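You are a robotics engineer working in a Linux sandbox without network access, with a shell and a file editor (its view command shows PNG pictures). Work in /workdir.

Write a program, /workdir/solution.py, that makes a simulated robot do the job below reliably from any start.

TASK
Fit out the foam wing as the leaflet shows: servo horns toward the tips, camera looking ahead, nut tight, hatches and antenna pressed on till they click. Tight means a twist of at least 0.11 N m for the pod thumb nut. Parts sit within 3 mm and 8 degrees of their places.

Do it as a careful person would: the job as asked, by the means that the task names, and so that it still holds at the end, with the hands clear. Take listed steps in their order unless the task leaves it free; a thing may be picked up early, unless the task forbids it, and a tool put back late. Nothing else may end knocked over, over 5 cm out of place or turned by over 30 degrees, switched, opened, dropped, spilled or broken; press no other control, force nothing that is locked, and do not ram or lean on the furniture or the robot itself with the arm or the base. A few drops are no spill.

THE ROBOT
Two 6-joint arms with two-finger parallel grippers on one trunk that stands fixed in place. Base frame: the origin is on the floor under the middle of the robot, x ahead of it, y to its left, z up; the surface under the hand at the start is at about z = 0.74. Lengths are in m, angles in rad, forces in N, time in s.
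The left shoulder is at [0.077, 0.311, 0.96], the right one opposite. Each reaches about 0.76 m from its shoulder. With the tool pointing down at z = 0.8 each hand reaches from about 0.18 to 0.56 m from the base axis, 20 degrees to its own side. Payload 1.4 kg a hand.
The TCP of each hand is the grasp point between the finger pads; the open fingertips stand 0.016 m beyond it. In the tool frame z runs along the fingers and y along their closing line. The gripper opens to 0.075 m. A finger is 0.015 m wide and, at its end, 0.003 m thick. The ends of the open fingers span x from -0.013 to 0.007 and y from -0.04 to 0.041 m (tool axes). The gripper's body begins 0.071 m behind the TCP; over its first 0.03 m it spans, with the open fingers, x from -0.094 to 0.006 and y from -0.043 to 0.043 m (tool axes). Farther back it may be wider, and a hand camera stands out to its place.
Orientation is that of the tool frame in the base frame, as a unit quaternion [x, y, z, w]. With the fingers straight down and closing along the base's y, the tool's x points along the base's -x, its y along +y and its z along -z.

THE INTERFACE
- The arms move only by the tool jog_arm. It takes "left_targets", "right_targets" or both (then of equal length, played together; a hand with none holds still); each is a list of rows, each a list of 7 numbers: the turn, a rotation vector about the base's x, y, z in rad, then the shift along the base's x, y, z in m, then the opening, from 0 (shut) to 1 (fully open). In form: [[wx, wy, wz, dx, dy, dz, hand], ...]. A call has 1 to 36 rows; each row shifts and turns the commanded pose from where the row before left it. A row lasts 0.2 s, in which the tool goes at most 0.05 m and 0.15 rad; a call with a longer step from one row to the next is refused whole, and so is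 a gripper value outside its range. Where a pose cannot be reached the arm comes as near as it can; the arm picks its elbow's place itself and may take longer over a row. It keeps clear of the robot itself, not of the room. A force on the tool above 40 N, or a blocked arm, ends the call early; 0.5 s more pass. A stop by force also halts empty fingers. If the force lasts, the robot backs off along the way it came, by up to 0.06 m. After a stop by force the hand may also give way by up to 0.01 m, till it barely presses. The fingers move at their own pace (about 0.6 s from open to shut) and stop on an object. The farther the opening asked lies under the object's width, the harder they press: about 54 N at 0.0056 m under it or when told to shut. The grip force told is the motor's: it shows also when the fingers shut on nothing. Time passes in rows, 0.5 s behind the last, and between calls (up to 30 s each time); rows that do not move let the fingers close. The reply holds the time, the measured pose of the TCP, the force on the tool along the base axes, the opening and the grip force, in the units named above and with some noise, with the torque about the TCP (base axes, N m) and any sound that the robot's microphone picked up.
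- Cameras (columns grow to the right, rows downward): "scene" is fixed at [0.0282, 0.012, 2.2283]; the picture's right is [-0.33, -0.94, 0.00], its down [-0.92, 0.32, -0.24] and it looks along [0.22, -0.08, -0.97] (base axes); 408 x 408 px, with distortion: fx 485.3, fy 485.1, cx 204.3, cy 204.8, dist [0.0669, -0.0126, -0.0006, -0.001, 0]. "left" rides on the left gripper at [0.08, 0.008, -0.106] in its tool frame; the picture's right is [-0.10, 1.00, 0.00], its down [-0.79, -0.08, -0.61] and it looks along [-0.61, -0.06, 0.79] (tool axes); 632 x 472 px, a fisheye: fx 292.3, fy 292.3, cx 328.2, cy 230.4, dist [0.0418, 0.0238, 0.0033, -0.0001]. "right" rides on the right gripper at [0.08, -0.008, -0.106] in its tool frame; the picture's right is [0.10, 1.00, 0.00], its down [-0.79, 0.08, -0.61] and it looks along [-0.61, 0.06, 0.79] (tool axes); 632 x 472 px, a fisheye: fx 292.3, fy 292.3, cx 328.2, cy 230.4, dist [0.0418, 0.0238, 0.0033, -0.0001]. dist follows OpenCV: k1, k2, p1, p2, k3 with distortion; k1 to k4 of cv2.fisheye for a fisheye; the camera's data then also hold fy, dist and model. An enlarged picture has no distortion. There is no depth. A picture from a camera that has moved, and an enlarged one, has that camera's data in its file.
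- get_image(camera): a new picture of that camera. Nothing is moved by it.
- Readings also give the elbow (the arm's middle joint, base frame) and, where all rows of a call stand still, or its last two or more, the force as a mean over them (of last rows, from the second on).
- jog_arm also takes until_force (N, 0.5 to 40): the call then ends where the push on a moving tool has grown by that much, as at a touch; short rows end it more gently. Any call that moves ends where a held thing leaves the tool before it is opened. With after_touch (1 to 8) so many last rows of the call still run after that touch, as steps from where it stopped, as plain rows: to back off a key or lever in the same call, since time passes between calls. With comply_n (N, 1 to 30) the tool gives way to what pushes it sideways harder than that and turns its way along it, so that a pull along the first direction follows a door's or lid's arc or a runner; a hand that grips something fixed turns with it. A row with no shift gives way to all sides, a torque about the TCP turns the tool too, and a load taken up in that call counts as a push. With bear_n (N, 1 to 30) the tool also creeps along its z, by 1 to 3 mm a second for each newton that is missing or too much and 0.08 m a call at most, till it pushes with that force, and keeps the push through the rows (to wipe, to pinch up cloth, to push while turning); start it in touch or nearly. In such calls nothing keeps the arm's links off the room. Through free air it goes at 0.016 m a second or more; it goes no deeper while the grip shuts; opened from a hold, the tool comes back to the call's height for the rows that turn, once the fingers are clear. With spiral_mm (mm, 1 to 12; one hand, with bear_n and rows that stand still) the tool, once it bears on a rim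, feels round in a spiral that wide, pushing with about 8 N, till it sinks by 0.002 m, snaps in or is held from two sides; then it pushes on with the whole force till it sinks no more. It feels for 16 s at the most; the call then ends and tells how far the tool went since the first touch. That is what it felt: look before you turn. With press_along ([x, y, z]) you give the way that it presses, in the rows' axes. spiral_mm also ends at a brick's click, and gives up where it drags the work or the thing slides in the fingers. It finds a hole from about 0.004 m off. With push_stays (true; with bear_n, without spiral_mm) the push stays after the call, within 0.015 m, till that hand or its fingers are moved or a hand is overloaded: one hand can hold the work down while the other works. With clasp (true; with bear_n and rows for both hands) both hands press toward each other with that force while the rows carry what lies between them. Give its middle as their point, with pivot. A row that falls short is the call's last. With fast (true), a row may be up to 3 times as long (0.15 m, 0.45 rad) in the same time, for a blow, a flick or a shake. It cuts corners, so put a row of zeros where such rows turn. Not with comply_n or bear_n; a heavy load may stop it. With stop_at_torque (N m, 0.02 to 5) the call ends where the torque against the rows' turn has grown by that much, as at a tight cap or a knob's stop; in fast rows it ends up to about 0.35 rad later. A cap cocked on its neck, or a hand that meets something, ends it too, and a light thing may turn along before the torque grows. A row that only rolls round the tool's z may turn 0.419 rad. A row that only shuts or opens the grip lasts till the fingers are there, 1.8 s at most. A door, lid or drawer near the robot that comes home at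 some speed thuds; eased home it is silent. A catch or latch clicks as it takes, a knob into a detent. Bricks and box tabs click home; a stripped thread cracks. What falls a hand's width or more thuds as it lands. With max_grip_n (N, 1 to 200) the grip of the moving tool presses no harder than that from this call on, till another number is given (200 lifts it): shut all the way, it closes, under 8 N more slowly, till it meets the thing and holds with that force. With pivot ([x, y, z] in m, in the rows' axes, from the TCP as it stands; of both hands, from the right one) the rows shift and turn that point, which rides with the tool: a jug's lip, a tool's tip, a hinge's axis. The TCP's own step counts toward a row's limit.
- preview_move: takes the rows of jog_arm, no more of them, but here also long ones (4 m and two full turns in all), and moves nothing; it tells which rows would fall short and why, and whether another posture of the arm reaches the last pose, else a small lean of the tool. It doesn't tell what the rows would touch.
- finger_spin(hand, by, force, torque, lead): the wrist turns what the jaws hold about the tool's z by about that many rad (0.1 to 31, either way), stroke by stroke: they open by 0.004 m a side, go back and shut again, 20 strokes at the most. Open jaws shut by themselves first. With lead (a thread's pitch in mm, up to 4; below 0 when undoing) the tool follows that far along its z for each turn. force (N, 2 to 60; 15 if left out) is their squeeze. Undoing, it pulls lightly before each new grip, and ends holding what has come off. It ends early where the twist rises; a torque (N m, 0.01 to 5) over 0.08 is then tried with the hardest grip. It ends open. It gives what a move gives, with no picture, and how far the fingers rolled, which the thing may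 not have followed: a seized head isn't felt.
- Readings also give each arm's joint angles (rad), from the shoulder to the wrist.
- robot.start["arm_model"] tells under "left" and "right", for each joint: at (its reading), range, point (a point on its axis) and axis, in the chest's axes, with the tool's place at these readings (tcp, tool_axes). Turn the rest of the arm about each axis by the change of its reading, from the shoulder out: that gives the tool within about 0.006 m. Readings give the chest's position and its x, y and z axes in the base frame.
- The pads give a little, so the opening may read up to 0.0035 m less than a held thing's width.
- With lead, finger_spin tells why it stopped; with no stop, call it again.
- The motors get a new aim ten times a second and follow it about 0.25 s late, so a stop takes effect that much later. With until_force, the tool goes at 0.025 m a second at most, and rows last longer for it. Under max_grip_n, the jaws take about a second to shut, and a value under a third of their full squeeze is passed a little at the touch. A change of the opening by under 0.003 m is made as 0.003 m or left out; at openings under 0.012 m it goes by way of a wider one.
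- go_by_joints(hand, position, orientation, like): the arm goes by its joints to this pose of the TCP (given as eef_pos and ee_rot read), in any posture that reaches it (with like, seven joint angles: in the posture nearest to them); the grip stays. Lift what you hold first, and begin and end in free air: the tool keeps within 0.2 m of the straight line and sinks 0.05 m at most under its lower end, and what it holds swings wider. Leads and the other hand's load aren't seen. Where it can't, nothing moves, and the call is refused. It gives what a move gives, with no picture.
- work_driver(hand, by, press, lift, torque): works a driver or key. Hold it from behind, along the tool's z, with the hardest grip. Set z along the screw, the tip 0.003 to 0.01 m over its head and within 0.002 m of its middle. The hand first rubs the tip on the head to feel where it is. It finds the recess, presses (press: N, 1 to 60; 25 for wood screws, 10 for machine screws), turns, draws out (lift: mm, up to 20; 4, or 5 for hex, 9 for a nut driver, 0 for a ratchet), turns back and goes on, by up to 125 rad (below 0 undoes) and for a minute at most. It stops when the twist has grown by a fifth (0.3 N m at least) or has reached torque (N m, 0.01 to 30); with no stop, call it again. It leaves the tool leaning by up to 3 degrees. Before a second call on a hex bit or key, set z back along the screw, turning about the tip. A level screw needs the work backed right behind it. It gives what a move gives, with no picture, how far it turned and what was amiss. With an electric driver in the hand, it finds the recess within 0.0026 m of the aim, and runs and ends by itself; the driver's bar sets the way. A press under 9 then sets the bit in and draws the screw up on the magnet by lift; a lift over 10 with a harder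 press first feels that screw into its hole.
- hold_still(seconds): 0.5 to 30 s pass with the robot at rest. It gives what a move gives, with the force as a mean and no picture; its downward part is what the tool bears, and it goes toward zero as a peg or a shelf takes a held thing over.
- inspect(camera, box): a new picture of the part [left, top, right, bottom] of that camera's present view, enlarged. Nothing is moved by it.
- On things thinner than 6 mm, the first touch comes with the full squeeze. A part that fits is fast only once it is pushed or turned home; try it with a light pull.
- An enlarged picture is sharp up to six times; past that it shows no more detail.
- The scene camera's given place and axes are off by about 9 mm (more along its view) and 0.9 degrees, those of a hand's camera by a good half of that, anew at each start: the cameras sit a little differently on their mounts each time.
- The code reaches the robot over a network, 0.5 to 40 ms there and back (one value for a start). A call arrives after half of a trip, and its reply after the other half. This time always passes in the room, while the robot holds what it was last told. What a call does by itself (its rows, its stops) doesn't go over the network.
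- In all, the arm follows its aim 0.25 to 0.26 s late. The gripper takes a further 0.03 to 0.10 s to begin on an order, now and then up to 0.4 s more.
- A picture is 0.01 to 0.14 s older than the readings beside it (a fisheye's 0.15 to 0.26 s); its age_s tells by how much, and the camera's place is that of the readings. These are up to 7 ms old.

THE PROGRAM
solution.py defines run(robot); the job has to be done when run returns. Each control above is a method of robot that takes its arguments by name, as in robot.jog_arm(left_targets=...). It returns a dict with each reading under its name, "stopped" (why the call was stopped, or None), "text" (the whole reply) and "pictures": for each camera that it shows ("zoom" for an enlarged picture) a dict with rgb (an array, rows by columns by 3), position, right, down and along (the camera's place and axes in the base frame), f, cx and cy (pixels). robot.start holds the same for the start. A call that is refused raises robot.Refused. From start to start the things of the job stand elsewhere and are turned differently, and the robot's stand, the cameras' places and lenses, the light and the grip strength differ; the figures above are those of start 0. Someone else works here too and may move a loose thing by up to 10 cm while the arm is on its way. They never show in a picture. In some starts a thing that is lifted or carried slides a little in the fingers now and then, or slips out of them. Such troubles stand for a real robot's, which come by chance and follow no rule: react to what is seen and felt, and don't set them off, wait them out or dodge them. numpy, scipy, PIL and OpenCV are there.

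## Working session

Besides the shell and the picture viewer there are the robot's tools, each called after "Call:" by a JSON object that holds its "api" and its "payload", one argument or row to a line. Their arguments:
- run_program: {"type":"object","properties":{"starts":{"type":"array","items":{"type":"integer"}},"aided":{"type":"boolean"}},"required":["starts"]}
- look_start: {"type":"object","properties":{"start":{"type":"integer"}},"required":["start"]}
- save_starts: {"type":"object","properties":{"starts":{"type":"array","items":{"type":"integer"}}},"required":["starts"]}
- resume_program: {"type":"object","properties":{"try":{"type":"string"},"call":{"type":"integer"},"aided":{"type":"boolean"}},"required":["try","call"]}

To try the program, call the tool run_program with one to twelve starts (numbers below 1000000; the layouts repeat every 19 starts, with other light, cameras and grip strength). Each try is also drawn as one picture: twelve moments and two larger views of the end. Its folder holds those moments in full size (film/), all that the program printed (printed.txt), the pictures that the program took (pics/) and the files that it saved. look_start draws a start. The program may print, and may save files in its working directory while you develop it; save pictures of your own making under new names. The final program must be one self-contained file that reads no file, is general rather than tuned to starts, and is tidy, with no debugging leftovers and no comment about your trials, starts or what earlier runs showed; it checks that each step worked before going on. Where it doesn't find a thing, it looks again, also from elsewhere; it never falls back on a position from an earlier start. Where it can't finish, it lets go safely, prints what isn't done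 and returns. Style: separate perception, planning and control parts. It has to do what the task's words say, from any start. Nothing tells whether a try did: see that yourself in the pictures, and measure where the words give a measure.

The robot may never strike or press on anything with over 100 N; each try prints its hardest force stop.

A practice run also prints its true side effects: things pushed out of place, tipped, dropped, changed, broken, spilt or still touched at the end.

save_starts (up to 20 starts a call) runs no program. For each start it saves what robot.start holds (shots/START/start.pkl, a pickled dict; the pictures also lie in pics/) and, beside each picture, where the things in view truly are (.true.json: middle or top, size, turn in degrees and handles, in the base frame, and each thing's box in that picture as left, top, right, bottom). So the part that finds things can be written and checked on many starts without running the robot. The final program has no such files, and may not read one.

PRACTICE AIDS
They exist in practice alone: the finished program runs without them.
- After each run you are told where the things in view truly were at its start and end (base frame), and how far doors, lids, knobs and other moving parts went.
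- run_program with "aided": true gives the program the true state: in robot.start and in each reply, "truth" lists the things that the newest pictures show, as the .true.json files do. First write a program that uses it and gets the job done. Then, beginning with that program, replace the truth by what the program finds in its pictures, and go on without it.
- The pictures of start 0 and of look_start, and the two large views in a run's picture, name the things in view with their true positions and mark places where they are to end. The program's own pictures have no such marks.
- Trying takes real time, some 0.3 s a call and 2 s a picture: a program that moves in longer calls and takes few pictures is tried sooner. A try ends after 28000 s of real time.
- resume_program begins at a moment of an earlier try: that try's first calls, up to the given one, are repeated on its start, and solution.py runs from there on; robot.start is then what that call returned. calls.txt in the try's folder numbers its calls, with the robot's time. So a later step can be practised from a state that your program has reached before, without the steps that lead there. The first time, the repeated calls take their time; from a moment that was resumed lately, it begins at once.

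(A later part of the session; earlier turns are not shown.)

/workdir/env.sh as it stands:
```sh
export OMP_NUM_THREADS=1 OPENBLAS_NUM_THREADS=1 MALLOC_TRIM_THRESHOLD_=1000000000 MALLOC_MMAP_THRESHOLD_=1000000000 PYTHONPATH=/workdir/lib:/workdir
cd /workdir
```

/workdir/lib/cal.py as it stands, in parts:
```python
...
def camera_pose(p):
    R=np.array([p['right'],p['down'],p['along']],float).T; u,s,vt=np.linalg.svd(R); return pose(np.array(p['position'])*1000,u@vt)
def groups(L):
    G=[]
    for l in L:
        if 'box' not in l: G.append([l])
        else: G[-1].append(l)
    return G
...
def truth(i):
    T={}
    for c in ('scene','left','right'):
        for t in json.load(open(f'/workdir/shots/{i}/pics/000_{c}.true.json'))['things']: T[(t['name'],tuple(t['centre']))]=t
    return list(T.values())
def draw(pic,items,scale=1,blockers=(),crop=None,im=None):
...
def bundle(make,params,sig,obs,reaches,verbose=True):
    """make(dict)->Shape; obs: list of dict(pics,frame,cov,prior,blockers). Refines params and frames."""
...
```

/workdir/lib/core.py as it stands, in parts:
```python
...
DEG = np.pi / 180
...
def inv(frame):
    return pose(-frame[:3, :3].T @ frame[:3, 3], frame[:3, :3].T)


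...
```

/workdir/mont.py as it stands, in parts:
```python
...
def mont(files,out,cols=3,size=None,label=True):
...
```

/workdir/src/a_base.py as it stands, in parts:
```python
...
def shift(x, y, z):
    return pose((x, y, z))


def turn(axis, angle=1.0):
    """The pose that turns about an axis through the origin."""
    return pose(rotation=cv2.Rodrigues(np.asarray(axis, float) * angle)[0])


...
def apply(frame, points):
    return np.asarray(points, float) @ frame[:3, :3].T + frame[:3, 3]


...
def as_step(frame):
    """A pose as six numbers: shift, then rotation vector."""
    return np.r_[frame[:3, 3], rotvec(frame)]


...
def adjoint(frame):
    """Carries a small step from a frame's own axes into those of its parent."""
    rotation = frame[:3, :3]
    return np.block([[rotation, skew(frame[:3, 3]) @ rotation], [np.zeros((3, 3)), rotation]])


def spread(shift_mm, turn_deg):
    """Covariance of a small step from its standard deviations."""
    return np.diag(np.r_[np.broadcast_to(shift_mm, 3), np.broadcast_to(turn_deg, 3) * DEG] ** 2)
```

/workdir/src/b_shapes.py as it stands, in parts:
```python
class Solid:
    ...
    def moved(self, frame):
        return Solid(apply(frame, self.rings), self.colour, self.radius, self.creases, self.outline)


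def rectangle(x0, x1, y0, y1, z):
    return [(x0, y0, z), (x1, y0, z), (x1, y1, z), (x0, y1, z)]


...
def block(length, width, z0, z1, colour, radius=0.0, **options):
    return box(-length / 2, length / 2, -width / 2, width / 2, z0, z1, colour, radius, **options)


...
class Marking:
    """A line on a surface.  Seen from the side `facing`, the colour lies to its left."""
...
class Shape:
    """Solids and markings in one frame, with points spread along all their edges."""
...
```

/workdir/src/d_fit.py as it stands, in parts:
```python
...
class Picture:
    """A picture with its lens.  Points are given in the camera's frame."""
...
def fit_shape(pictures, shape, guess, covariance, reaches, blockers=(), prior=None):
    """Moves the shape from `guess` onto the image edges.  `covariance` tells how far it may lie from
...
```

```bash
cd /workdir; cat lib/cal.py lib/wingcal.py lib/dev.py t2.py build.py mont.py
```

```text
"""offline model calibration + drawing helpers"""
import pickle, json, sys
sys.path.insert(0,'/workdir')
from core import *
from mont import mont
from scipy.optimize import least_squares
np.set_printoptions(precision=2,suppress=True,linewidth=200)
def camera_pose(p):
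    R=np.array([p['right'],p['down'],p['along']],float).T; u,s,vt=np.linalg.svd(R); return pose(np.array(p['position'])*1000,u@vt)
def groups(L):
    G=[]
    for l in L:
        if 'box' not in l: G.append([l])
        else: G[-1].append(l)
    return G
def survey_log(i): return pickle.load(open(f"/workdir/runs/{'006' if 1<=i<=9 else '007'}_start{i}/log.pkl",'rb'))
def truth(i):
    T={}
    for c in ('scene','left','right'):
        for t in json.load(open(f'/workdir/shots/{i}/pics/000_{c}.true.json'))['things']: T[(t['name'],tuple(t['centre']))]=t
    return list(T.values())
def draw(pic,items,scale=1,blockers=(),crop=None,im=None):
    if im is None:
        im=np.clip(pic.rgb,0,255).astype(np.uint8)
        if scale!=1: im=cv2.resize(im,None,fx=scale,fy=scale,interpolation=cv2.INTER_CUBIC)
    U=[]
    for shape,frame in items:
        e=find_edges([pic],shape,frame,0.8,blockers)
        if e is None: continue
        P=apply(frame,e.points); u=(pic.project(P)+0.5)*scale-0.5; U.append(u)
        miss=dot(e.planes,P[:,None]); ok=((abs(miss)<2.5*e.sigma[:,None])&(e.merit>0.15)).any(1)
        for q,o,c in zip(u,ok,e.crease): cv2.circle(im,(int(q[0]*16),int(q[1]*16)),18,((0,255,255) if c else (0,255,0)) if o else (255,0,255),-1,cv2.LINE_AA,4)
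    if crop and U:
        U=np.vstack(U); c=(U.min(0)+U.max(0))/2; h=max((U.max(0)-U.min(0)).max()/2*1.25,20); k=crop/(2*h)
        im=cv2.warpAffine(im,np.array([[k,0,crop/2-k*c[0]],[0,k,crop/2-k*c[1]]]),(crop,crop),flags=cv2.INTER_CUBIC)
    return im
def bundle(make,params,sig,obs,reaches,verbose=True):
    """make(dict)->Shape; obs: list of dict(pics,frame,cov,prior,blockers). Refines params and frames."""
    names=[k for k in params if sig.get(k,sig['*'])>0]; p0=np.array([params[k] for k in names],float); p=p0.copy(); s0=np.array([sig.get(k,sig['*']) for k in names])
    mk=lambda v:make({**params,**dict(zip(names,v))})
    for reach in reaches:
        shape=mk(p); shapes=[mk(p+0.02*s0[i]*np.eye(len(p))[i]) for i in range(len(p))]
        data=[]
        for o in obs:
            f=fit_shape(o['pics'],shape,o['frame'],o['cov'],[reach],o.get('blockers',()),o.get('prior',o['frame'])); o['frame']=f.frame; o['support']=f.support
            e=find_edges(o['pics'],shape,f.frame,reach,o.get('blockers',()))
            if e is None: continue
            eye=inv(f.frame)[:3,3]; a=(eye,shape.edge[e.index],shape.share[e.index]); b=shape.contour(*a)[0]
            D=np.stack([(s.contour(*a)[0]-b)/(0.02*s0[i]) for i,s in enumerate(shapes)],-1); D[abs(D*s0).max((1,2))>60]=0
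            data.append((o,e,D))
        dp=np.zeros(len(p))
        for scale in reach*np.array([0.6,0.45,0.3,0.2,0.15,0.1,0.1]):
            H=np.diag(1/s0**2); g=(p+dp-p0)/s0**2; back=[]
            for o,e,D in data:
                fr=o['frame']; pts=e.points+D@dp; pl=e.planes@fr[:3,:3]; miss=dot(e.planes,apply(fr,pts)[:,None])
                li=e.merit*np.exp(-0.5*(miss/np.hypot(scale,1.5*e.sigma)[:,None])**2); li/=li.sum(1,keepdims=True)+0.12
                w=(li*(e.weight/(e.sigma**2+0.1*scale**2))[:,None]).ravel()*0.3
                A=np.concatenate([pl,np.cross(pts[:,None],pl)],-1).reshape(-1,6); B=np.einsum('nci,nip->ncp',pl,D).reshape(-1,len(p)); m=miss.ravel()
                S=np.linalg.inv(o['cov']); Haa=(A.T*w)@A+S; Hab=(A.T*w)@B; ga=(A.T*w)@m+S@as_step(inv(o.get('prior',fr))@fr); K=np.linalg.inv(Haa)
                H+=(B.T*w)@B-Hab.T@K@Hab; g+=(B.T*w)@m-Hab.T@K@ga; back.append((K,Hab,ga)); o['rms']=np.sqrt((w*m*m).sum()/max(w.sum(),1e-9))
            d=-np.linalg.solve(H,g); dp+=d
            for (o,e,D),(K,Hab,ga) in zip(data,back): o['frame']=o['frame']@from_step(-K@(ga+Hab@d))
        p=p+dp
    sd=np.sqrt(np.diag(np.linalg.inv(H)))
    if verbose:
        print('support',np.array([o['support'] for o in obs]),'rms',np.array([o.get('rms',0) for o in obs]))
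        print(', '.join(f'{k}={v:.{2 if s>0.05 else 4}f}'+(f'(±{d:.1f})' if d>0.25 else '') for k,v,d,s in zip(names,p,sd,s0)))
    return {**params,**dict(zip(names,p))}
def plane_view(pic,frame,origin,u,v,ur,vr,res,grid=5):
    """rectified view of a plane in the shape's frame: columns along u, rows down along -v"""
    a=np.arange(ur[0],ur[1],res); b=np.arange(vr[1],vr[0],-res); A,B=np.meshgrid(a,b)
    P=np.array(origin,float)+A[...,None]*np.array(u)+B[...,None]*np.array(v)
    px=pic.project(apply(frame,P)).astype(np.float32); im=cv2.remap(np.clip(pic.rgb,0,255).astype(np.uint8),px,None,cv2.INTER_CUBIC)
    im=((im/255.)**0.7*255).astype(np.uint8)
    if grid:
        for x in np.arange(np.ceil(ur[0]/grid),ur[1]/grid)*grid:
            c=int(round((x-ur[0])/res)); cv2.putText(im,str(int(x)),(c-10,im.shape[0]-3),0,0.35,(255,255,0))
            for y in np.arange(np.ceil(vr[0]/grid),vr[1]/grid)*grid: cv2.circle(im,(c,int(round((vr[1]-y)/res))),1,(255,0,255),-1)
        for y in np.arange(np.ceil(vr[0]/grid),vr[1]/grid)*grid: cv2.putText(im,str(int(y)),(0,int(round((vr[1]-y)/res))+4),0,0.35,(255,255,0))
    return im
from cal import *
P=dict(H=25.3,le0=-107.5,le1=0.6,te0=92.5,te1=0.195,tip=220,z0=1.0,t0=25,t1=-0.0616,ale0=-101.2,ale1=0.58,ate0=96.2,ate1=0.192,
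 esc0=67.6,esc1=83.6,escw=18.5,ap0=34,ap1=61,apw=18.5,sp0=17.4,sp1=23.4,spw=111,rx0=-14.2,rx1=0.8,rxw=14.5,b0=-96.4,b1=-25.4,bw=17.5,c0=-132.8,c1=-113.8,cw=10.5,
 p0=-98.3,p1=5,p2=33,p3=86,pw=21.7,pr=2.1,ph=4,pr2=1.2,ph2=3,stud=107.6,pin=125.5,sr=2,sh=11.5,pinr=2,pinh=5,
 vx=-10.8,vy=72.2,vw=14.5,sx=-10.8,sy=72.2,sw=12.5,vox=63.3,voy=122.3,vol=12,vow=12.5,st0=161,st1=186,h0=58,h1=0.262,hw=0.8,el=52.3,
 k0=43,k1=121,ky=202.5,kw=6.3,kh=21,s0=48,s1=116,ksw=2.5,kz=19.5,lez=2,ler=1.5,tez=0.5,fw=30.5,fnose=-143,fnw=13,fsn=-104,fst=100,ftail=143,ftw=19,fr=2.5)
SIG={'*':1.0,'tip':0,'z0':0.01,'le1':0.01,'te1':0.01,'t1':0.005,'ale1':0.01,'ate1':0.01,'h1':0.01,'ale0':0.3,'ate0':0.3,'kh':3,'kz':3}
def make(p):
    g=type('o',(),p); H=g.H
    def top(x,y):
        y=abs(y); le=g.ale0+g.ale1*y; te=g.ate0+g.ate1*y; s=np.clip((x-le)/(te-le),1e-4,1.05)
        return g.z0+(g.t0+g.t1*y)*10*(0.2969*s**.5-0.126*s-0.3516*s*s+0.2843*s**3-0.1015*s**4)
    def drape(pts,n=4,closed=False):
        pts=np.array(pts,float); o=[]
        for a,b in zip(pts,np.roll(pts,-1,0) if closed else pts[1:]): o+=[a+(b-a)*t for t in np.arange(n)/n]
        if not closed: o.append(pts[-1])
        return np.array([(x,y,top(x,y)) for x,y in o])
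    M=[Marking(rectangle(a,b,-w,w,H),'hollow') for a,b,w in ((g.esc0,g.esc1,g.escw),(g.ap0,g.ap1,g.apw),(g.rx0,g.rx1,g.rxw),(g.b0,g.b1,g.bw),(g.c0,g.c1,g.cw))]
    M+=[Marking([(g.sp1,-27,H),(g.sp1,27,H)],'hollow',False),Marking([(g.sp0,27,H),(g.sp0,-27,H)],'hollow',False)]
    sq=lambda x,y,a,b:drape([(x-a,y-b),(x+a,y-b),(x+a,y+b),(x-a,y+b)],3,True)
    M+=[Marking(sq(g.vx,-g.vy,g.vw,g.vw),'hollow'),Marking(sq(g.sx,g.sy,g.sw,g.sw),'hollow')]
    hinge=lambda y:g.h0+g.h1*y; te=lambda y:g.te0+g.te1*y; le=lambda y:g.le0+g.le1*y
    half=[Marking(sq(g.vox,g.voy,g.vol,g.vow),'hollow'),Marking(drape([(g.sp1,36),(g.sp1,g.spw),(g.sp0,g.spw),(g.sp0,36)]),'hollow',False),
      Marking(drape([(le(g.st0)+12,g.st0),(hinge(g.st0)-2,g.st0)],8),'orange',False),Marking(drape([(hinge(g.st1)-2,g.st1),(le(g.st1)+12,g.st1)],8),'orange',False),
      Marking(drape([(hinge(194),194),(hinge(g.el),g.el),(te(g.el)-2,g.el)],6),'orange',False),
      Marking([(te(g.el+2),g.el+2,g.tez),(te(219),219,g.tez)],'orange',False),
      Marking(drape([(te(g.tip)-1,g.tip),(hinge(g.tip)+1,g.tip)],2),'orange',False),
      Marking(rectangle(g.s0,g.s1,g.ky-g.ksw,g.ky+g.ksw,g.kz),'hollow',slack=0.3)]
    M+=half+[Marking(mirrored(m.points),m.colour,m.closed,slack=m.slack) for m in half]
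    r=g.fr; ring=[(g.fnose+r,g.fnw-r*.6),(g.fsn,g.fw-r),(g.fst,g.fw-r),(g.ftail-r,g.ftw-r*.7)]; ring=ring+[(x,-y) for x,y in ring[::-1]]
    S=[Solid([[(x,y,z) for x,y in ring] for z in (r,H-r)],'foam',r,creases=False)]
    S+=[lathe([(g.pr,H),(g.pr,H+g.ph2),(g.pr2,H+g.ph)],'black',x,y,12,creases=False) for x in (g.p0,g.p1,g.p2,g.p3) for y in (-g.pw,g.pw)]
    for s in (1,-1):
        S.append(box(g.k0,g.k1,s*g.ky-g.kw,s*g.ky+g.kw,0,g.kh,'black',1.5,creases=False))
        S.append(Solid([[(le(y)+g.ler*1.17+a,s*y,g.lez+b) for a,b in ((0,0),(6,1),(6,-0.5))] for y in (36,218)],'foam',g.ler,creases=False))
    sh=Shape(S,M,2.0)
    # keep only the front edge of the leading-edge solids, the upper part of the sockets and the ends of the fuselage
    e=sh.edge; mid=sh.start[e]+sh.share[:,None]*(sh.end-sh.start)[e]; ow=sh.owner[e]
    isle=(ow==10)|(ow==12); front=(abs(sh.start[e][:,2]-g.lez)<1e-6)&(abs(sh.end[e][:,2]-g.lez)<1e-6)
    drop=(isle&~front)|(((ow==9)|(ow==11))&(mid[:,2]<g.kh-3))|((ow==0)&(mid[:,0]>-100)&(mid[:,0]<96))|((ow>=1)&(ow<=8)&(mid[:,2]<H+0.01))
    sh.edge,sh.share,sh.length=e[~drop],sh.share[~drop],sh.length[~drop]
    return sh
if __name__=='__main__':
    L=pickle.load(open('runs/005_start0/log.pkl','rb'))[:71]; G=groups(L); R,C,_=pickle.load(open('wing_sfm4.pkl','rb'))
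    obs=[dict(pics=[Picture(l['pic']) for l in g[1:]],frame=inv(pose(c*1000+[0,0,25.3],r)),cov=spread(5,2)) for g,r,c in list(zip(G,R,C))[:11]]
    p=bundle(make,P,SIG,obs,[3,2,1.5,1,0.8,0.8]); pickle.dump((p,[o['frame'] for o in obs]),open('wingcal.pkl','wb'))
    sh=make(p); mont([draw(obs[i]['pics'][j],[(sh,obs[i]['frame'])]) for i,j in ((0,1),(1,2),(5,2),(6,2),(3,0),(4,1))],'v/a.png',3,560)
import numpy as np, pickle, cv2, json
from scipy.spatial.transform import Rotation as Rot
DOWN=np.diag([-1.,1,-1])
def Rz(a): return Rot.from_rotvec([0,0,a]).as_matrix()
def Ry(a): return Rot.from_rotvec([0,a,0]).as_matrix()
def Rx(a): return Rot.from_rotvec([a,0,0]).as_matrix()
def camR(p): 
    R=np.array([p['right'],p['down'],p['along']],float).T
    u,s,vt=np.linalg.svd(R); return u@vt
def projc(p,Pc):
    Pc=np.atleast_2d(Pc)
    if p.get('model')=='fisheye':
        r=np.hypot(Pc[:,0],Pc[:,1]); th=np.arctan2(r,Pc[:,2]); k=p['dist']; t2=th*th
        s=th*(1+t2*(k[0]+t2*(k[1]+t2*(k[2]+t2*k[3]))))/np.maximum(r,1e-12)
        return np.c_[p['f']*s*Pc[:,0]+p['cx'],p['fy']*s*Pc[:,1]+p['cy']]
    return np.c_[p['f']*Pc[:,0]/Pc[:,2]+p['cx'],p['f']*Pc[:,1]/Pc[:,2]+p['cy']]
def proj(p,P): return projc(p,(np.atleast_2d(P)-np.array(p['position']))@camR(p))
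class Dev:
    def __init__(s,robot):
        s.robot=robot; s.r=robot.start; s.open={'left':1.,'right':1.}; s.log=[]; s.pic={}
    def pose(s,h): return np.array(s.r[h+'_eef_pos']),Rot.from_quat(s.r[h+'_ee_rot']).as_matrix()
    def jog(s,h,rows,**k):
        s.r=s.robot.jog_arm(**{h+'_targets':[[float(x) for x in r] for r in rows]},**k)
        if s.r['stopped']: print('STOP',s.r['stopped'])
        return s.r
    def move(s,h,p,R=None,o=None,step=0.04,**k):
        p0,R0=s.pose(h)
        if o is not None: s.open[h]=o
        w=np.zeros(3) if R is None else Rot.from_matrix(R@R0.T).as_rotvec()
        d=np.array(p)-p0
        n=max(1,int(np.ceil(max(np.linalg.norm(d)/step,np.linalg.norm(w)/0.14))))
        return s.jog(h,[list(w/n)+list(d/n)+[s.open[h]]]*n,**k)
    def img(s,h,tag=''):
        p=s.robot.get_image(camera=h)['pictures'][h]; s.pic[h]=p
        s.log.append(dict(tag=tag,hand=h,pic=p,r={k:v for k,v in s.r.items() if k not in('pictures','text')})); return p
    def zoom(s,h,P,half=53,tag=''):
        u=proj(s.pic[h],P)[0]; u=np.clip(u,[half,half],[632-half,472-half])
        return s.box(h,[int(u[0]-half),int(u[1]-half),int(u[0]+half),int(u[1]+half)],tag)
    def box(s,h,b,tag=''):
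        p=s.robot.inspect(camera=h,box=b)['pictures']['zoom']
        s.log.append(dict(tag=tag,hand=h,pic=p,box=b,r={k:v for k,v in s.r.items() if k not in('pictures','text')})); return p
    def save(s): pickle.dump(s.log,open('log.pkl','wb'))
def survey_log(i):
    return pickle.load(open(f"/workdir/runs/{'006' if 1<=i<=9 else '007'}_start{i}/log.pkl",'rb'))
def truth(i):
    T={}
    for c in ('scene','left','right'):
        for t in json.load(open(f'/workdir/shots/{i}/pics/000_{c}.true.json'))['things']: T[(t['name'],tuple(t['centre']))]=t
    return list(T.values())
def topview(p,x0,x1,y0,y1,z,res):
    xs=np.arange(x1,x0,-res); ys=np.arange(y1,y0,-res); X,Y=np.meshgrid(xs,ys,indexing='ij')
    u=proj(p,np.c_[X.ravel(),Y.ravel(),np.full(X.size,z)]).astype(np.float32).reshape(*X.shape,2)
    return cv2.remap(p['rgb'],u[...,0],u[...,1],cv2.INTER_CUBIC)
from cal import *
from PIL import Image
L=pickle.load(open('runs/005_start0/log.pkl','rb'))[:71]; G=groups(L); p,F=pickle.load(open('wingcal.pkl','rb'))
g=lambda i,j:(Picture(G[i][j]['pic']),F[i])
a=[plane_view(*g(i,j),(0,0,0),X,Z,(98,134),(20,42),0.07) for i,j in ((4,5),(3,3),(9,6))]
b=[plane_view(*g(i,j),(0,y,20),X,Y,(40,125),(-10,10),0.0567*2) for i,j,y in ((5,3,-202),(6,3,-202),(7,3,-202),(9,4,202))]
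a=np.hstack(a); b=np.vstack([np.hstack(b[:2]),np.hstack(b[2:])]); w=min(a.shape[1],b.shape[1])
Image.fromarray(np.vstack([a[:,:w],b[:,:w]])).save('v/a.png')
import glob,sys
text=''.join(open(f).read() for f in sorted(glob.glob('/workdir/src/*.py')))
open('/workdir/lib/core.py','w').write(text.rstrip()+'\n')
if len(sys.argv)>1: open('/workdir/solution.py','w').write(text.rstrip()+'\n')
import sys
from PIL import Image, ImageDraw
def mont(files,out,cols=3,size=None,label=True):
    ims=[Image.open(f).convert('RGB') if isinstance(f,str) else Image.fromarray(f) for f in files]
    if size: ims=[im.resize((size,int(im.height*size/im.width)),Image.LANCZOS) for im in ims]
    w=max(i.width for i in ims);h=max(i.height for i in ims)
    rows=(len(ims)+cols-1)//cols
    W=Image.new('RGB',(w*cols,h*rows))
    for j,im in enumerate(ims):
        W.paste(im,((j%cols)*w,(j//cols)*h))
        if label: ImageDraw.Draw(W).text(((j%cols)*w+3,(j//cols)*h+3),files[j].split('/')[-1] if isinstance(files[j],str) else str(j),fill=(255,0,255))
    W.save(out)
if __name__=='__main__':
    mont(sys.argv[4:],sys.argv[1],int(sys.argv[2]),int(sys.argv[3]) or None)
```

```bash
cd /workdir; sed -i 's#PYTHONPATH=/workdir/lib:/workdir#PYTHONPATH=/workdir/lib:/workdir:$PYTHONPATH#' env.sh; source env.sh; python3 build.py; python3 t2.py && echo ok
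```

```text
ok
```

View /workdir/v/a.png

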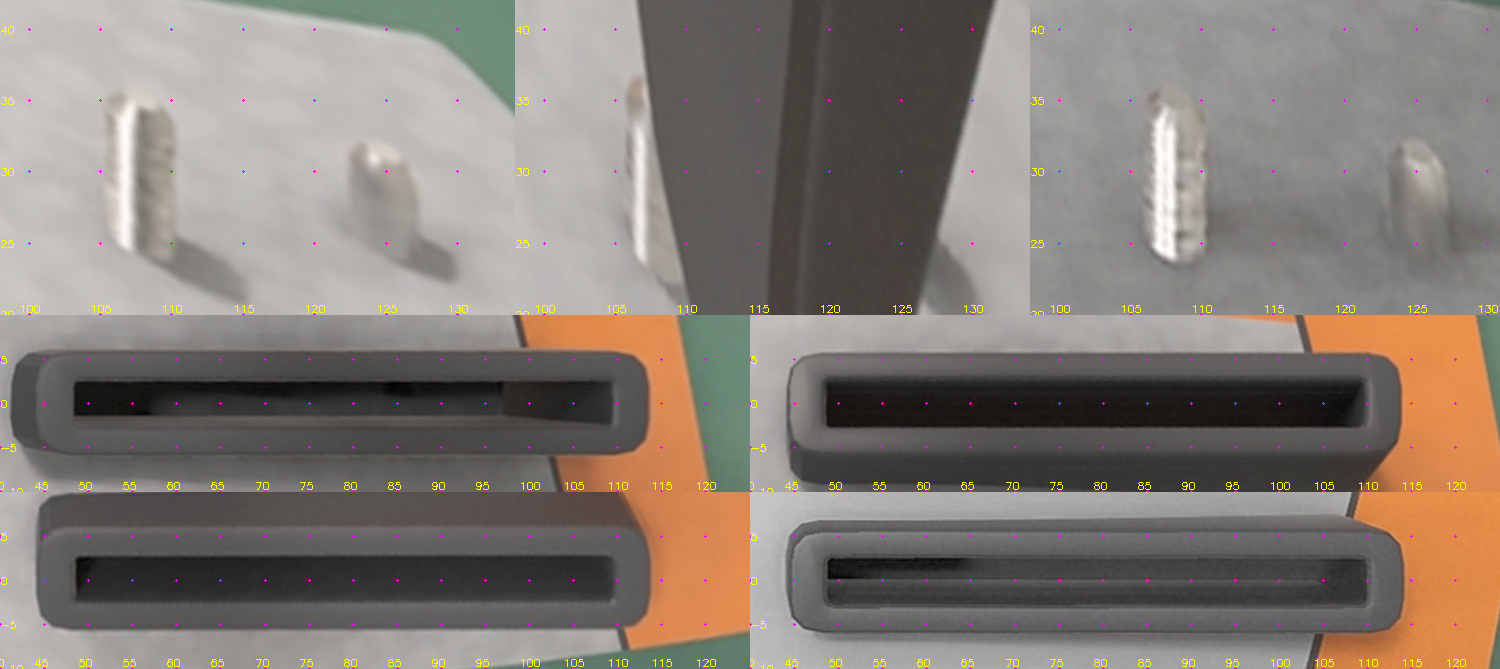

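View /workdir/start0/pics/000_scene.png

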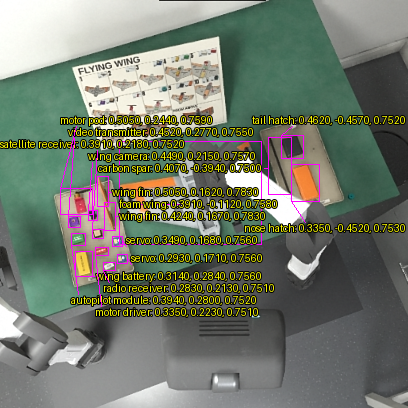

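```bash
cd /workdir; source env.sh; cat > t1.py <<'E'
from cal import *
L=pickle.load(open('runs/004_start0/log.pkl','rb')); G=groups(L)
for i,g in enumerate(G):
    c=camera_pose(g[0]['pic']); print(i,g[0]['hand'],c[:3,3].round(0),c[:3,2].round(2),[ (j,l['tag']) for j,l in enumerate(g)])
mont([g[0]['pic']['rgb'] for g in G],'v/a.png',4,400)
for t in truth(0): print(t)
E
python3 t1.py
```

```text
0 left [280. 238. 986.] [ 0.61 -0.06 -0.79] [(0, 'L0'), (1, 'L0 wing battery'), (2, 'L0 radio receiver'), (3, 'L0 autopilot module'), (4, 'L0 motor driver'), (5, 'L0 satellite receiver'), (6, 'L0 servo'), (7, 'L0 servo')]
1 left [390. 238. 986.] [ 0.61 -0.05 -0.79] [(0, 'L1'), (1, 'L1 wing camera'), (2, 'L1 video transmitter'), (3, 'L1 wing fin'), (4, 'L1 wing fin'), (5, 'L1 motor pod')]
2 left [371. 184. 986.] [ 0.13  0.6  -0.79] [(0, 'L2'), (1, 'L2 wing battery'), (2, 'L2 radio receiver'), (3, 'L2 autopilot module'), (4, 'L2 motor driver'), (5, 'L2 wing camera'), (6, 'L2 satellite receiver'), (7, 'L2 video transmitter'), (8, 'L2 servo'), (9, 'L2 servo'), (10, 'L2 wing fin'), (11, 'L2 wing fin'), (12, 'L2 motor pod')]
3 left [387. 261. 986.] [ 0.01 -0.62 -0.79] [(0, 'L3'), (1, 'L3 wing battery'), (2, 'L3 radio receiver'), (3, 'L3 autopilot module'), (4, 'L3 motor driver'), (5, 'L3 wing camera'), (6, 'L3 satellite receiver'), (7, 'L3 video transmitter'), (8, 'L3 servo'), (9, 'L3 servo'), (10, 'L3 wing fin'), (11, 'L3 wing fin'), (12, 'L3 motor pod')]
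4 right [ 281. -457.  966.] [ 0.61  0.06 -0.79] [(0, 'R0'), (1, 'R0 nut'), (2, 'R0 nose'), (3, 'R0 s1')]
5 right [ 430. -458.  963.] [ 0.61  0.06 -0.79] [(0, 'R1'), (1, 'R1 tail'), (2, 'R1 ant'), (3, 'R1 s2')]
6 right [ 417. -500.  966.] [ 0.01  0.61 -0.79] [(0, 'R2'), (1, 'R2 nut'), (2, 'R2 nose'), (3, 'R2 tail'), (4, 'R2 ant'), (5, 'R2 s1'), (6, 'R2 s2')]
7 right [ 403. -392.  966.] [ 0.13 -0.59 -0.79] [(0, 'R3'), (1, 'R3 nut'), (2, 'R3 nose'), (3, 'R3 tail'), (4, 'R3 ant'), (5, 'R3 s1'), (6, 'R3 s2')]
{'name': 'foam wing', 'centre': [0.391, -0.112, 0.758], 'size': [0.44, 0.286, 0.037], 'yaw': -89.0, 'tilt': 0, 'foot_top_z': [0.74, 0.777], 'box': [199, 69, 500, 264]}
{'name': 'carbon spar', 'centre': [0.407, -0.394, 0.75], 'size': [0.22, 0.005, 0.012], 'yaw': -2.0, 'tilt': 0, 'foot_top_z': [0.744, 0.756], 'box': [128, 115, 186, 255]}
{'name': 'wing battery', 'centre': [0.314, 0.284, 0.756], 'size': [0.034, 0.07, 0.024], 'yaw': -93.0, 'tilt': 0, 'foot_top_z': [0.744, 0.768], 'box': [584, 115, 633, 173]}
{'name': 'radio receiver', 'centre': [0.283, 0.213, 0.751], 'size': [0.028, 0.014, 0.015], 'yaw': 99.0, 'tilt': 0, 'foot_top_z': [0.744, 0.759], 'box': [570, 108, 596, 128]}
{'name': 'autopilot module', 'centre': [0.394, 0.28, 0.752], 'size': [0.036, 0.026, 0.016], 'yaw': -93.0, 'tilt': 0, 'foot_top_z': [0.744, 0.76], 'box': [573, 178, 600, 199]}
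{'name': 'motor driver', 'centre': [0.335, 0.223, 0.751], 'size': [0.036, 0.015, 0.015], 'yaw': -93.0, 'tilt': 0, 'foot_top_z': [0.744, 0.759], 'box': [563, 144, 588, 161]}
{'name': 'wing camera', 'centre': [0.449, 0.215, 0.757], 'size': [0.023, 0.027, 0.027], 'yaw': -93.0, 'tilt': 0, 'foot_top_z': [0.744, 0.771], 'box': [549, 210, 557, 227]}
{'name': 'satellite receiver', 'centre': [0.391, 0.218, 0.752], 'size': [0.024, 0.024, 0.017], 'yaw': -93.0, 'tilt': 0, 'foot_top_z': [0.744, 0.761], 'box': [550, 174, 572, 194]}
{'name': 'video transmitter', 'centre': [0.452, 0.277, 0.755], 'size': [0.028, 0.028, 0.022], 'yaw': -93.0, 'tilt': 0, 'foot_top_z': [0.744, 0.766], 'box': [561, 207, 581, 224]}
{'name': 'servo', 'centre': [0.293, 0.171, 0.756], 'size': [0.024, 0.023, 0.025], 'yaw': -93.0, 'tilt': 0, 'foot_top_z': [0.744, 0.769], 'box': [546, 109, 573, 132]}
{'name': 'servo', 'centre': [0.349, 0.168, 0.756], 'size': [0.024, 0.023, 0.025], 'yaw': -93.0, 'tilt': 0, 'foot_top_z': [0.744, 0.769], 'box': [534, 146, 558, 167]}
{'name': 'wing fin', 'centre': [0.424, 0.167, 0.783], 'size': [0.004, 0.074, 0.078], 'yaw': -93.0, 'tilt': 0, 'foot_top_z': [0.744, 0.822], 'box': [520, 177, 553, 249]}
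{'name': 'wing fin', 'centre': [0.505, 0.162, 0.783], 'size': [0.004, 0.074, 0.078], 'yaw': -93.0, 'tilt': 0, 'foot_top_z': [0.744, 0.822], 'box': [501, 222, 530, 288]}
{'name': 'motor pod', 'centre': [0.505, 0.244, 0.759], 'size': [0.1, 0.066, 0.03], 'yaw': -93.0, 'tilt': 0, 'foot_top_z': [0.744, 0.774], 'box': [527, 224, 563, 260]}
{'name': 'nose hatch', 'centre': [0.335, -0.452, 0.753], 'size': [0.054, 0.114, 0.019], 'yaw': -92.0, 'tilt': 0, 'foot_top_z': [0.744, 0.763], 'box': [74, 104, 146, 194]}
{'name': 'tail hatch', 'centre': [0.462, -0.457, 0.752], 'size': [0.054, 0.064, 0.016], 'yaw': -92.0, 'tilt': 0, 'foot_top_z': [0.744, 0.76], 'box': [116, 207, 158, 245]}
```

View /workdir/v/a.png

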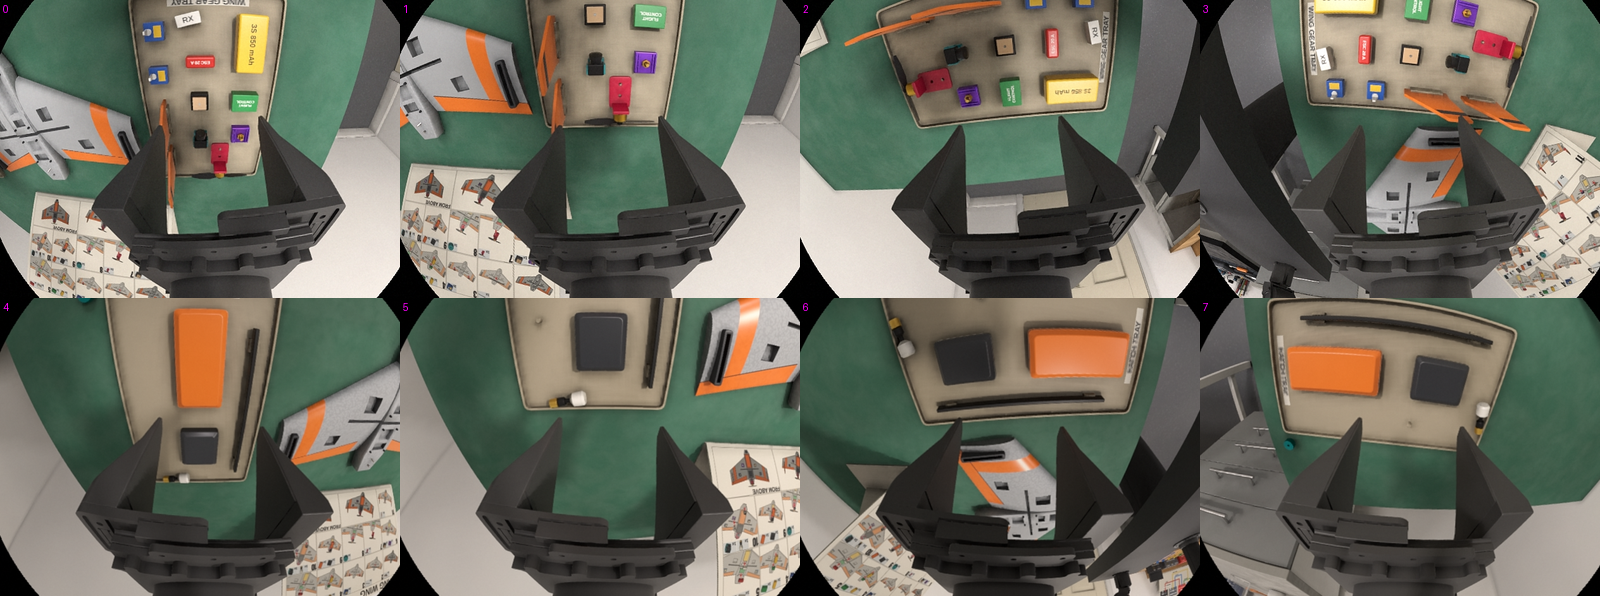

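```bash
cd /workdir; source env.sh; cat > t1.py <<'E'
from cal import *
L=pickle.load(open('runs/004_start0/log.pkl','rb')); G=groups(L)
def crop(i,j,h=200):
    im=G[i][j]['pic']['rgb']; return ((im[316-h:316+h,316-h:316+h]/255.)**0.75*255).astype(np.uint8)
mont([crop(*a) for a in ((0,6),(0,7),(2,8),(3,8),(1,1),(2,5),(3,5),(3,9),(1,2),(2,7),(3,7),(2,6))],'v/a.png',4,400)
mont([crop(*a,316) for a in ((1,5),(2,12),(3,12),(2,10),(3,10),(3,11))],'v/b.png',3,530)
E
python3 t1.py
```

```text
(no output)
```

View /workdir/v/a.png

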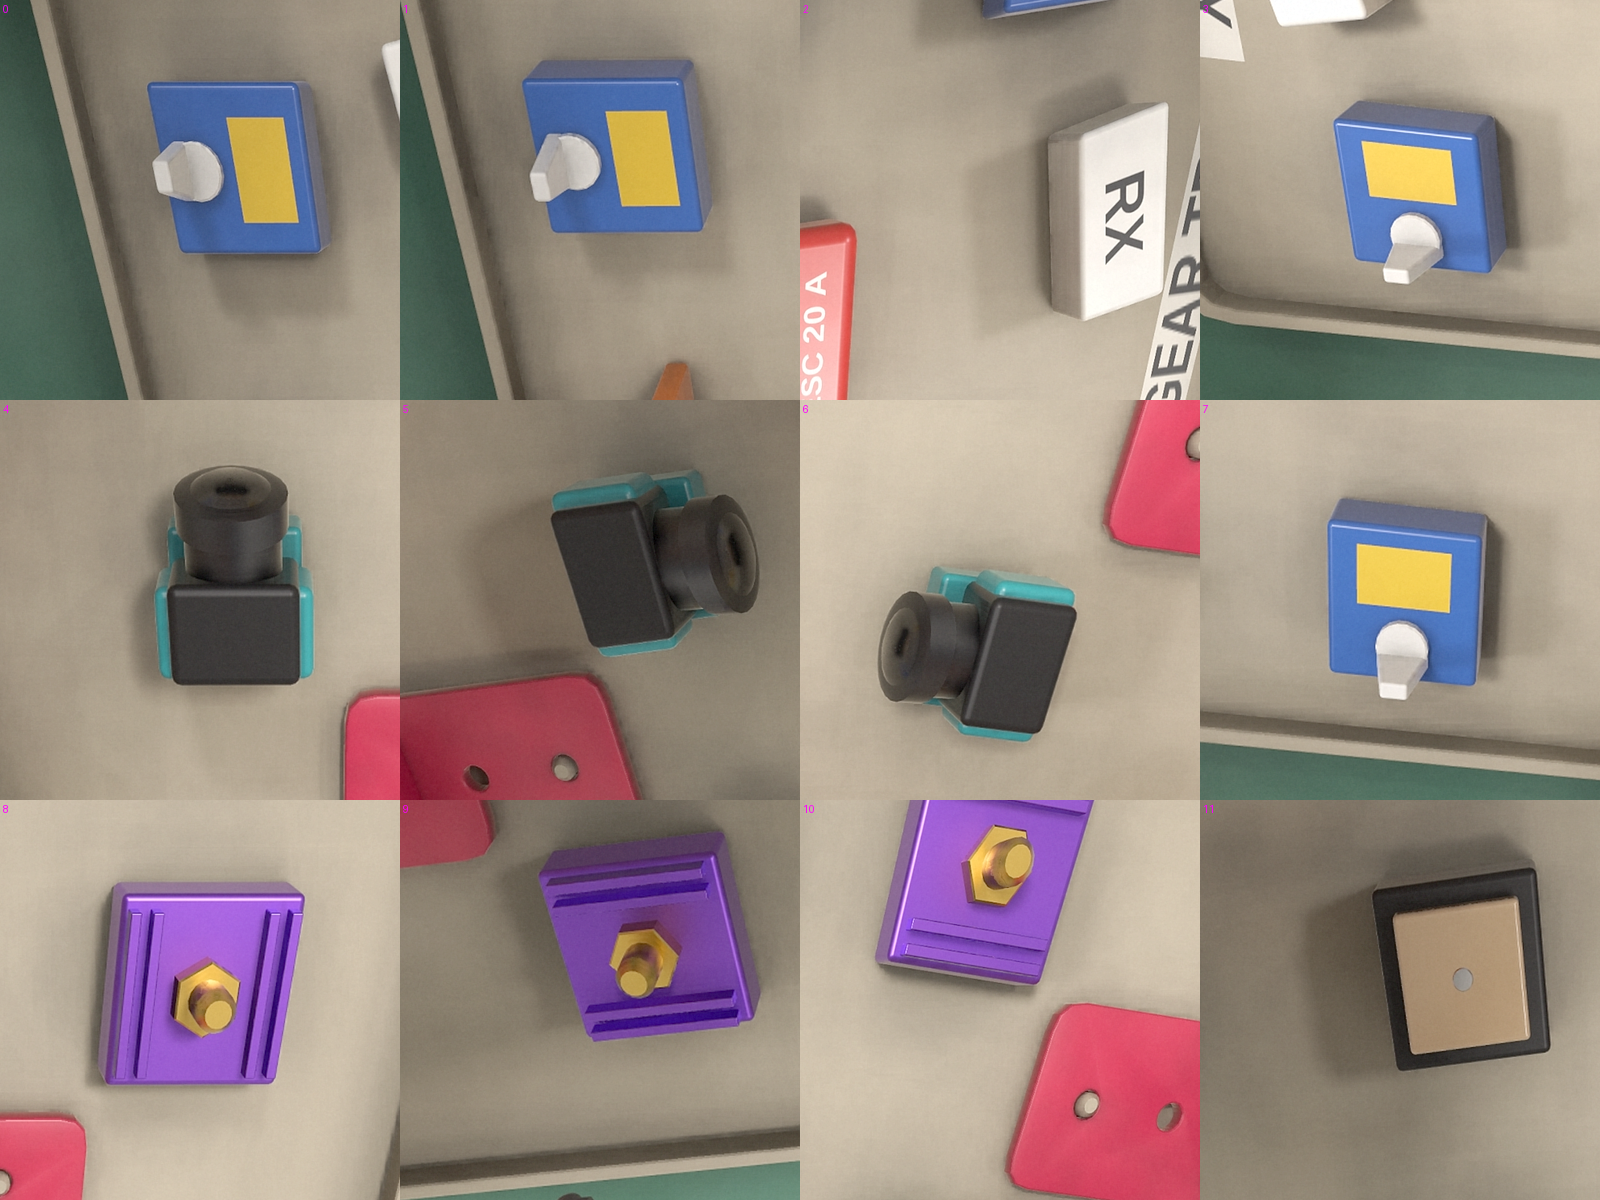

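View /workdir/v/b.png

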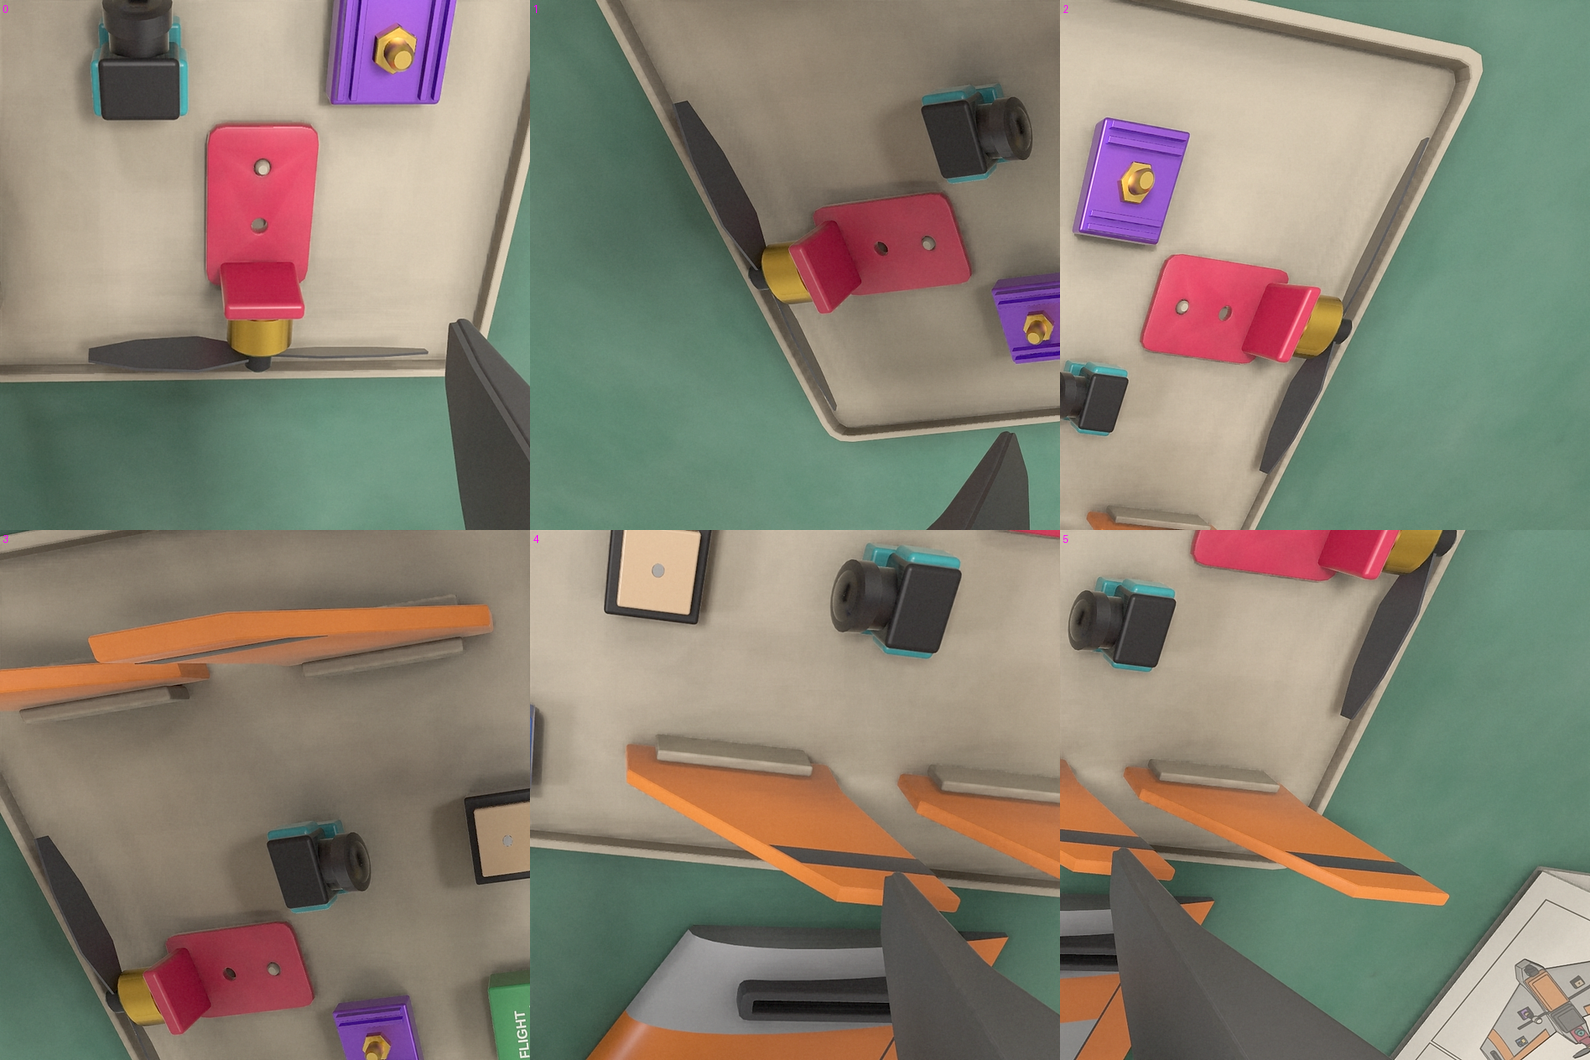

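```bash
cd /workdir; source env.sh; cat > lib/partcal.py <<'E'
from cal import *
L=pickle.load(open('runs/004_start0/log.pkl','rb')); G=groups(L)
def at(x,y,yaw): return shift(x,y,744)@turn(Z,yaw*DEG)
POS=dict(battery=(314,284,-3),rx=(283,213,9),ap=(394,280,-3),esc=(335,223,-3),camera=(449,215,-3),sat=(391,218,-3),vtx=(452,277,-3),s1=(293,171,-3),s2=(349,168,-3),f1=(424,167,-3),f2=(505,162,-3),pod=(505,244,-3))
def scene(models,p):
    S=[];M=[]
    for k,(s,m) in models.items():
        f=at(p[k+'_x'],p[k+'_y'],p[k+'_a']); S+=[a.moved(f) for a in s]; M+=[Marking(apply(f,a.points),a.colour,a.closed,f[:3,:3]@np.array(a.facing,float),a.slack) for a in m]
    return Shape(S,M)
def simple(p):
    g=type('o',(),p)
    servo=([block(23,24,0,g.sh,'blue',g.sr)],[Marking(rectangle(-g.lx,g.lx,g.ly0,g.ly1,g.sh),'yellow')])
    return dict(battery=([block(70,34,0,24,'yellow',g.br)],[]),rx=([block(14,28,0,15,'white',g.rr)],[]),ap=([block(26,36,0,16,'green',g.ar)],[]),esc=([block(15,36,0,15,'red',g.er)],[]),
      sat=([block(24,24,0,g.th,'black',g.tr),block(g.tw,g.tw,g.th-1,17,'tan',0.4)],[]),s1=servo,s2=servo,vtx=([block(28,28,0,g.vh,'purple',g.vr)],[]))
if __name__=='__main__':
    P=dict(sh=13,sr=1,lx=7,ly0=1,ly1=9,br=3,rr=1,ar=1.5,er=3,th=14,tr=1,tw=19,vh=12,vr=1); SIG={'*':1.5}
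    for k in simple(P):
        for s,v in zip('xya',POS[k]): P[f'{k}_{s}']=v; SIG[f'{k}_{s}']=0.4
    make=lambda p:scene(simple(p),p); sh=make(P); obs=[]
    for g in G[:4]:
        pics=[Picture(l['pic']) for l in g]; cam=camera_pose(g[0]['pic']); best=None
        c=shift(350,220,750)
        for a in (-4,0,4):
          for dx in (-10,0,10):
            for dy in (-10,0,10):
                guess=inv(cam)@c@shift(dx,dy,0)@turn(Z,a*DEG)@inv(c); A=adjoint(c)
                f=fit_shape(pics[:1],sh,guess,A@spread(8,3)@A.T,[8,4,2])
                if best is None or f.support>best.support: best=f
        print(best.support,as_step(inv(cam)@inv(best.frame)))
        obs.append(dict(pics=pics,frame=best.frame,cov=A@spread(8,3)@A.T))
    p=bundle(make,P,SIG,obs,[2,1.5,1,0.8,0.8]); pickle.dump((p,[o['frame'] for o in obs]),open('partcal0.pkl','wb'))
    sh=make(p); mont([draw(obs[i]['pics'][j],[(sh,obs[i]['frame'])]) for i,j in ((0,1),(0,4),(2,3),(2,6),(3,9),(1,2))],'v/a.png',3,500)
E
time python3 lib/partcal.py
```

```text
0.7374366351198909 [-7.02  0.56  1.5  -0.03  0.05 -0.03]
0.766964216847748 [-7.86 -0.23 -1.97 -0.04  0.04 -0.04]
0.7409326980462269 [-6.7   0.12  2.27 -0.03  0.02 -0.05]
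0.7378301690772304 [-13.17   6.06   0.89   0.02   0.07  -0.01]
support [0.76 0.76 0.76 0.8 ] rms [0.12 0.16 0.13 0.16]
sh=12.39, sr=1.19, lx=7.07, ly0=0.04, ly1=9.17, br=2.59, rr=0.80, ar=0.93, er=3.24(±0.3), th=13.52(±0.5), tr=1.39(±0.4), tw=18.17, vh=10.86(±0.3), vr=1.10, battery_x=314.27, battery_y=284.43, battery_a=-2.97, rx_x=282.50, rx_y=212.44, rx_a=9.09(±0.3), ap_x=394.43, ap_y=280.33, ap_a=-2.88, esc_x=335.25, esc_y=222.87, esc_a=-2.98(±0.3), sat_x=391.26, sat_y=218.06, sat_a=-2.94, s1_x=292.51, s1_y=170.69, s1_a=-2.91, s2_x=348.49, s2_y=167.87, s2_a=-3.12(±0.3), vtx_x=452.30, vtx_y=277.31, vtx_a=-2.87
real	0m38.731s
user	0m28.675s
sys	0m4.850s
```

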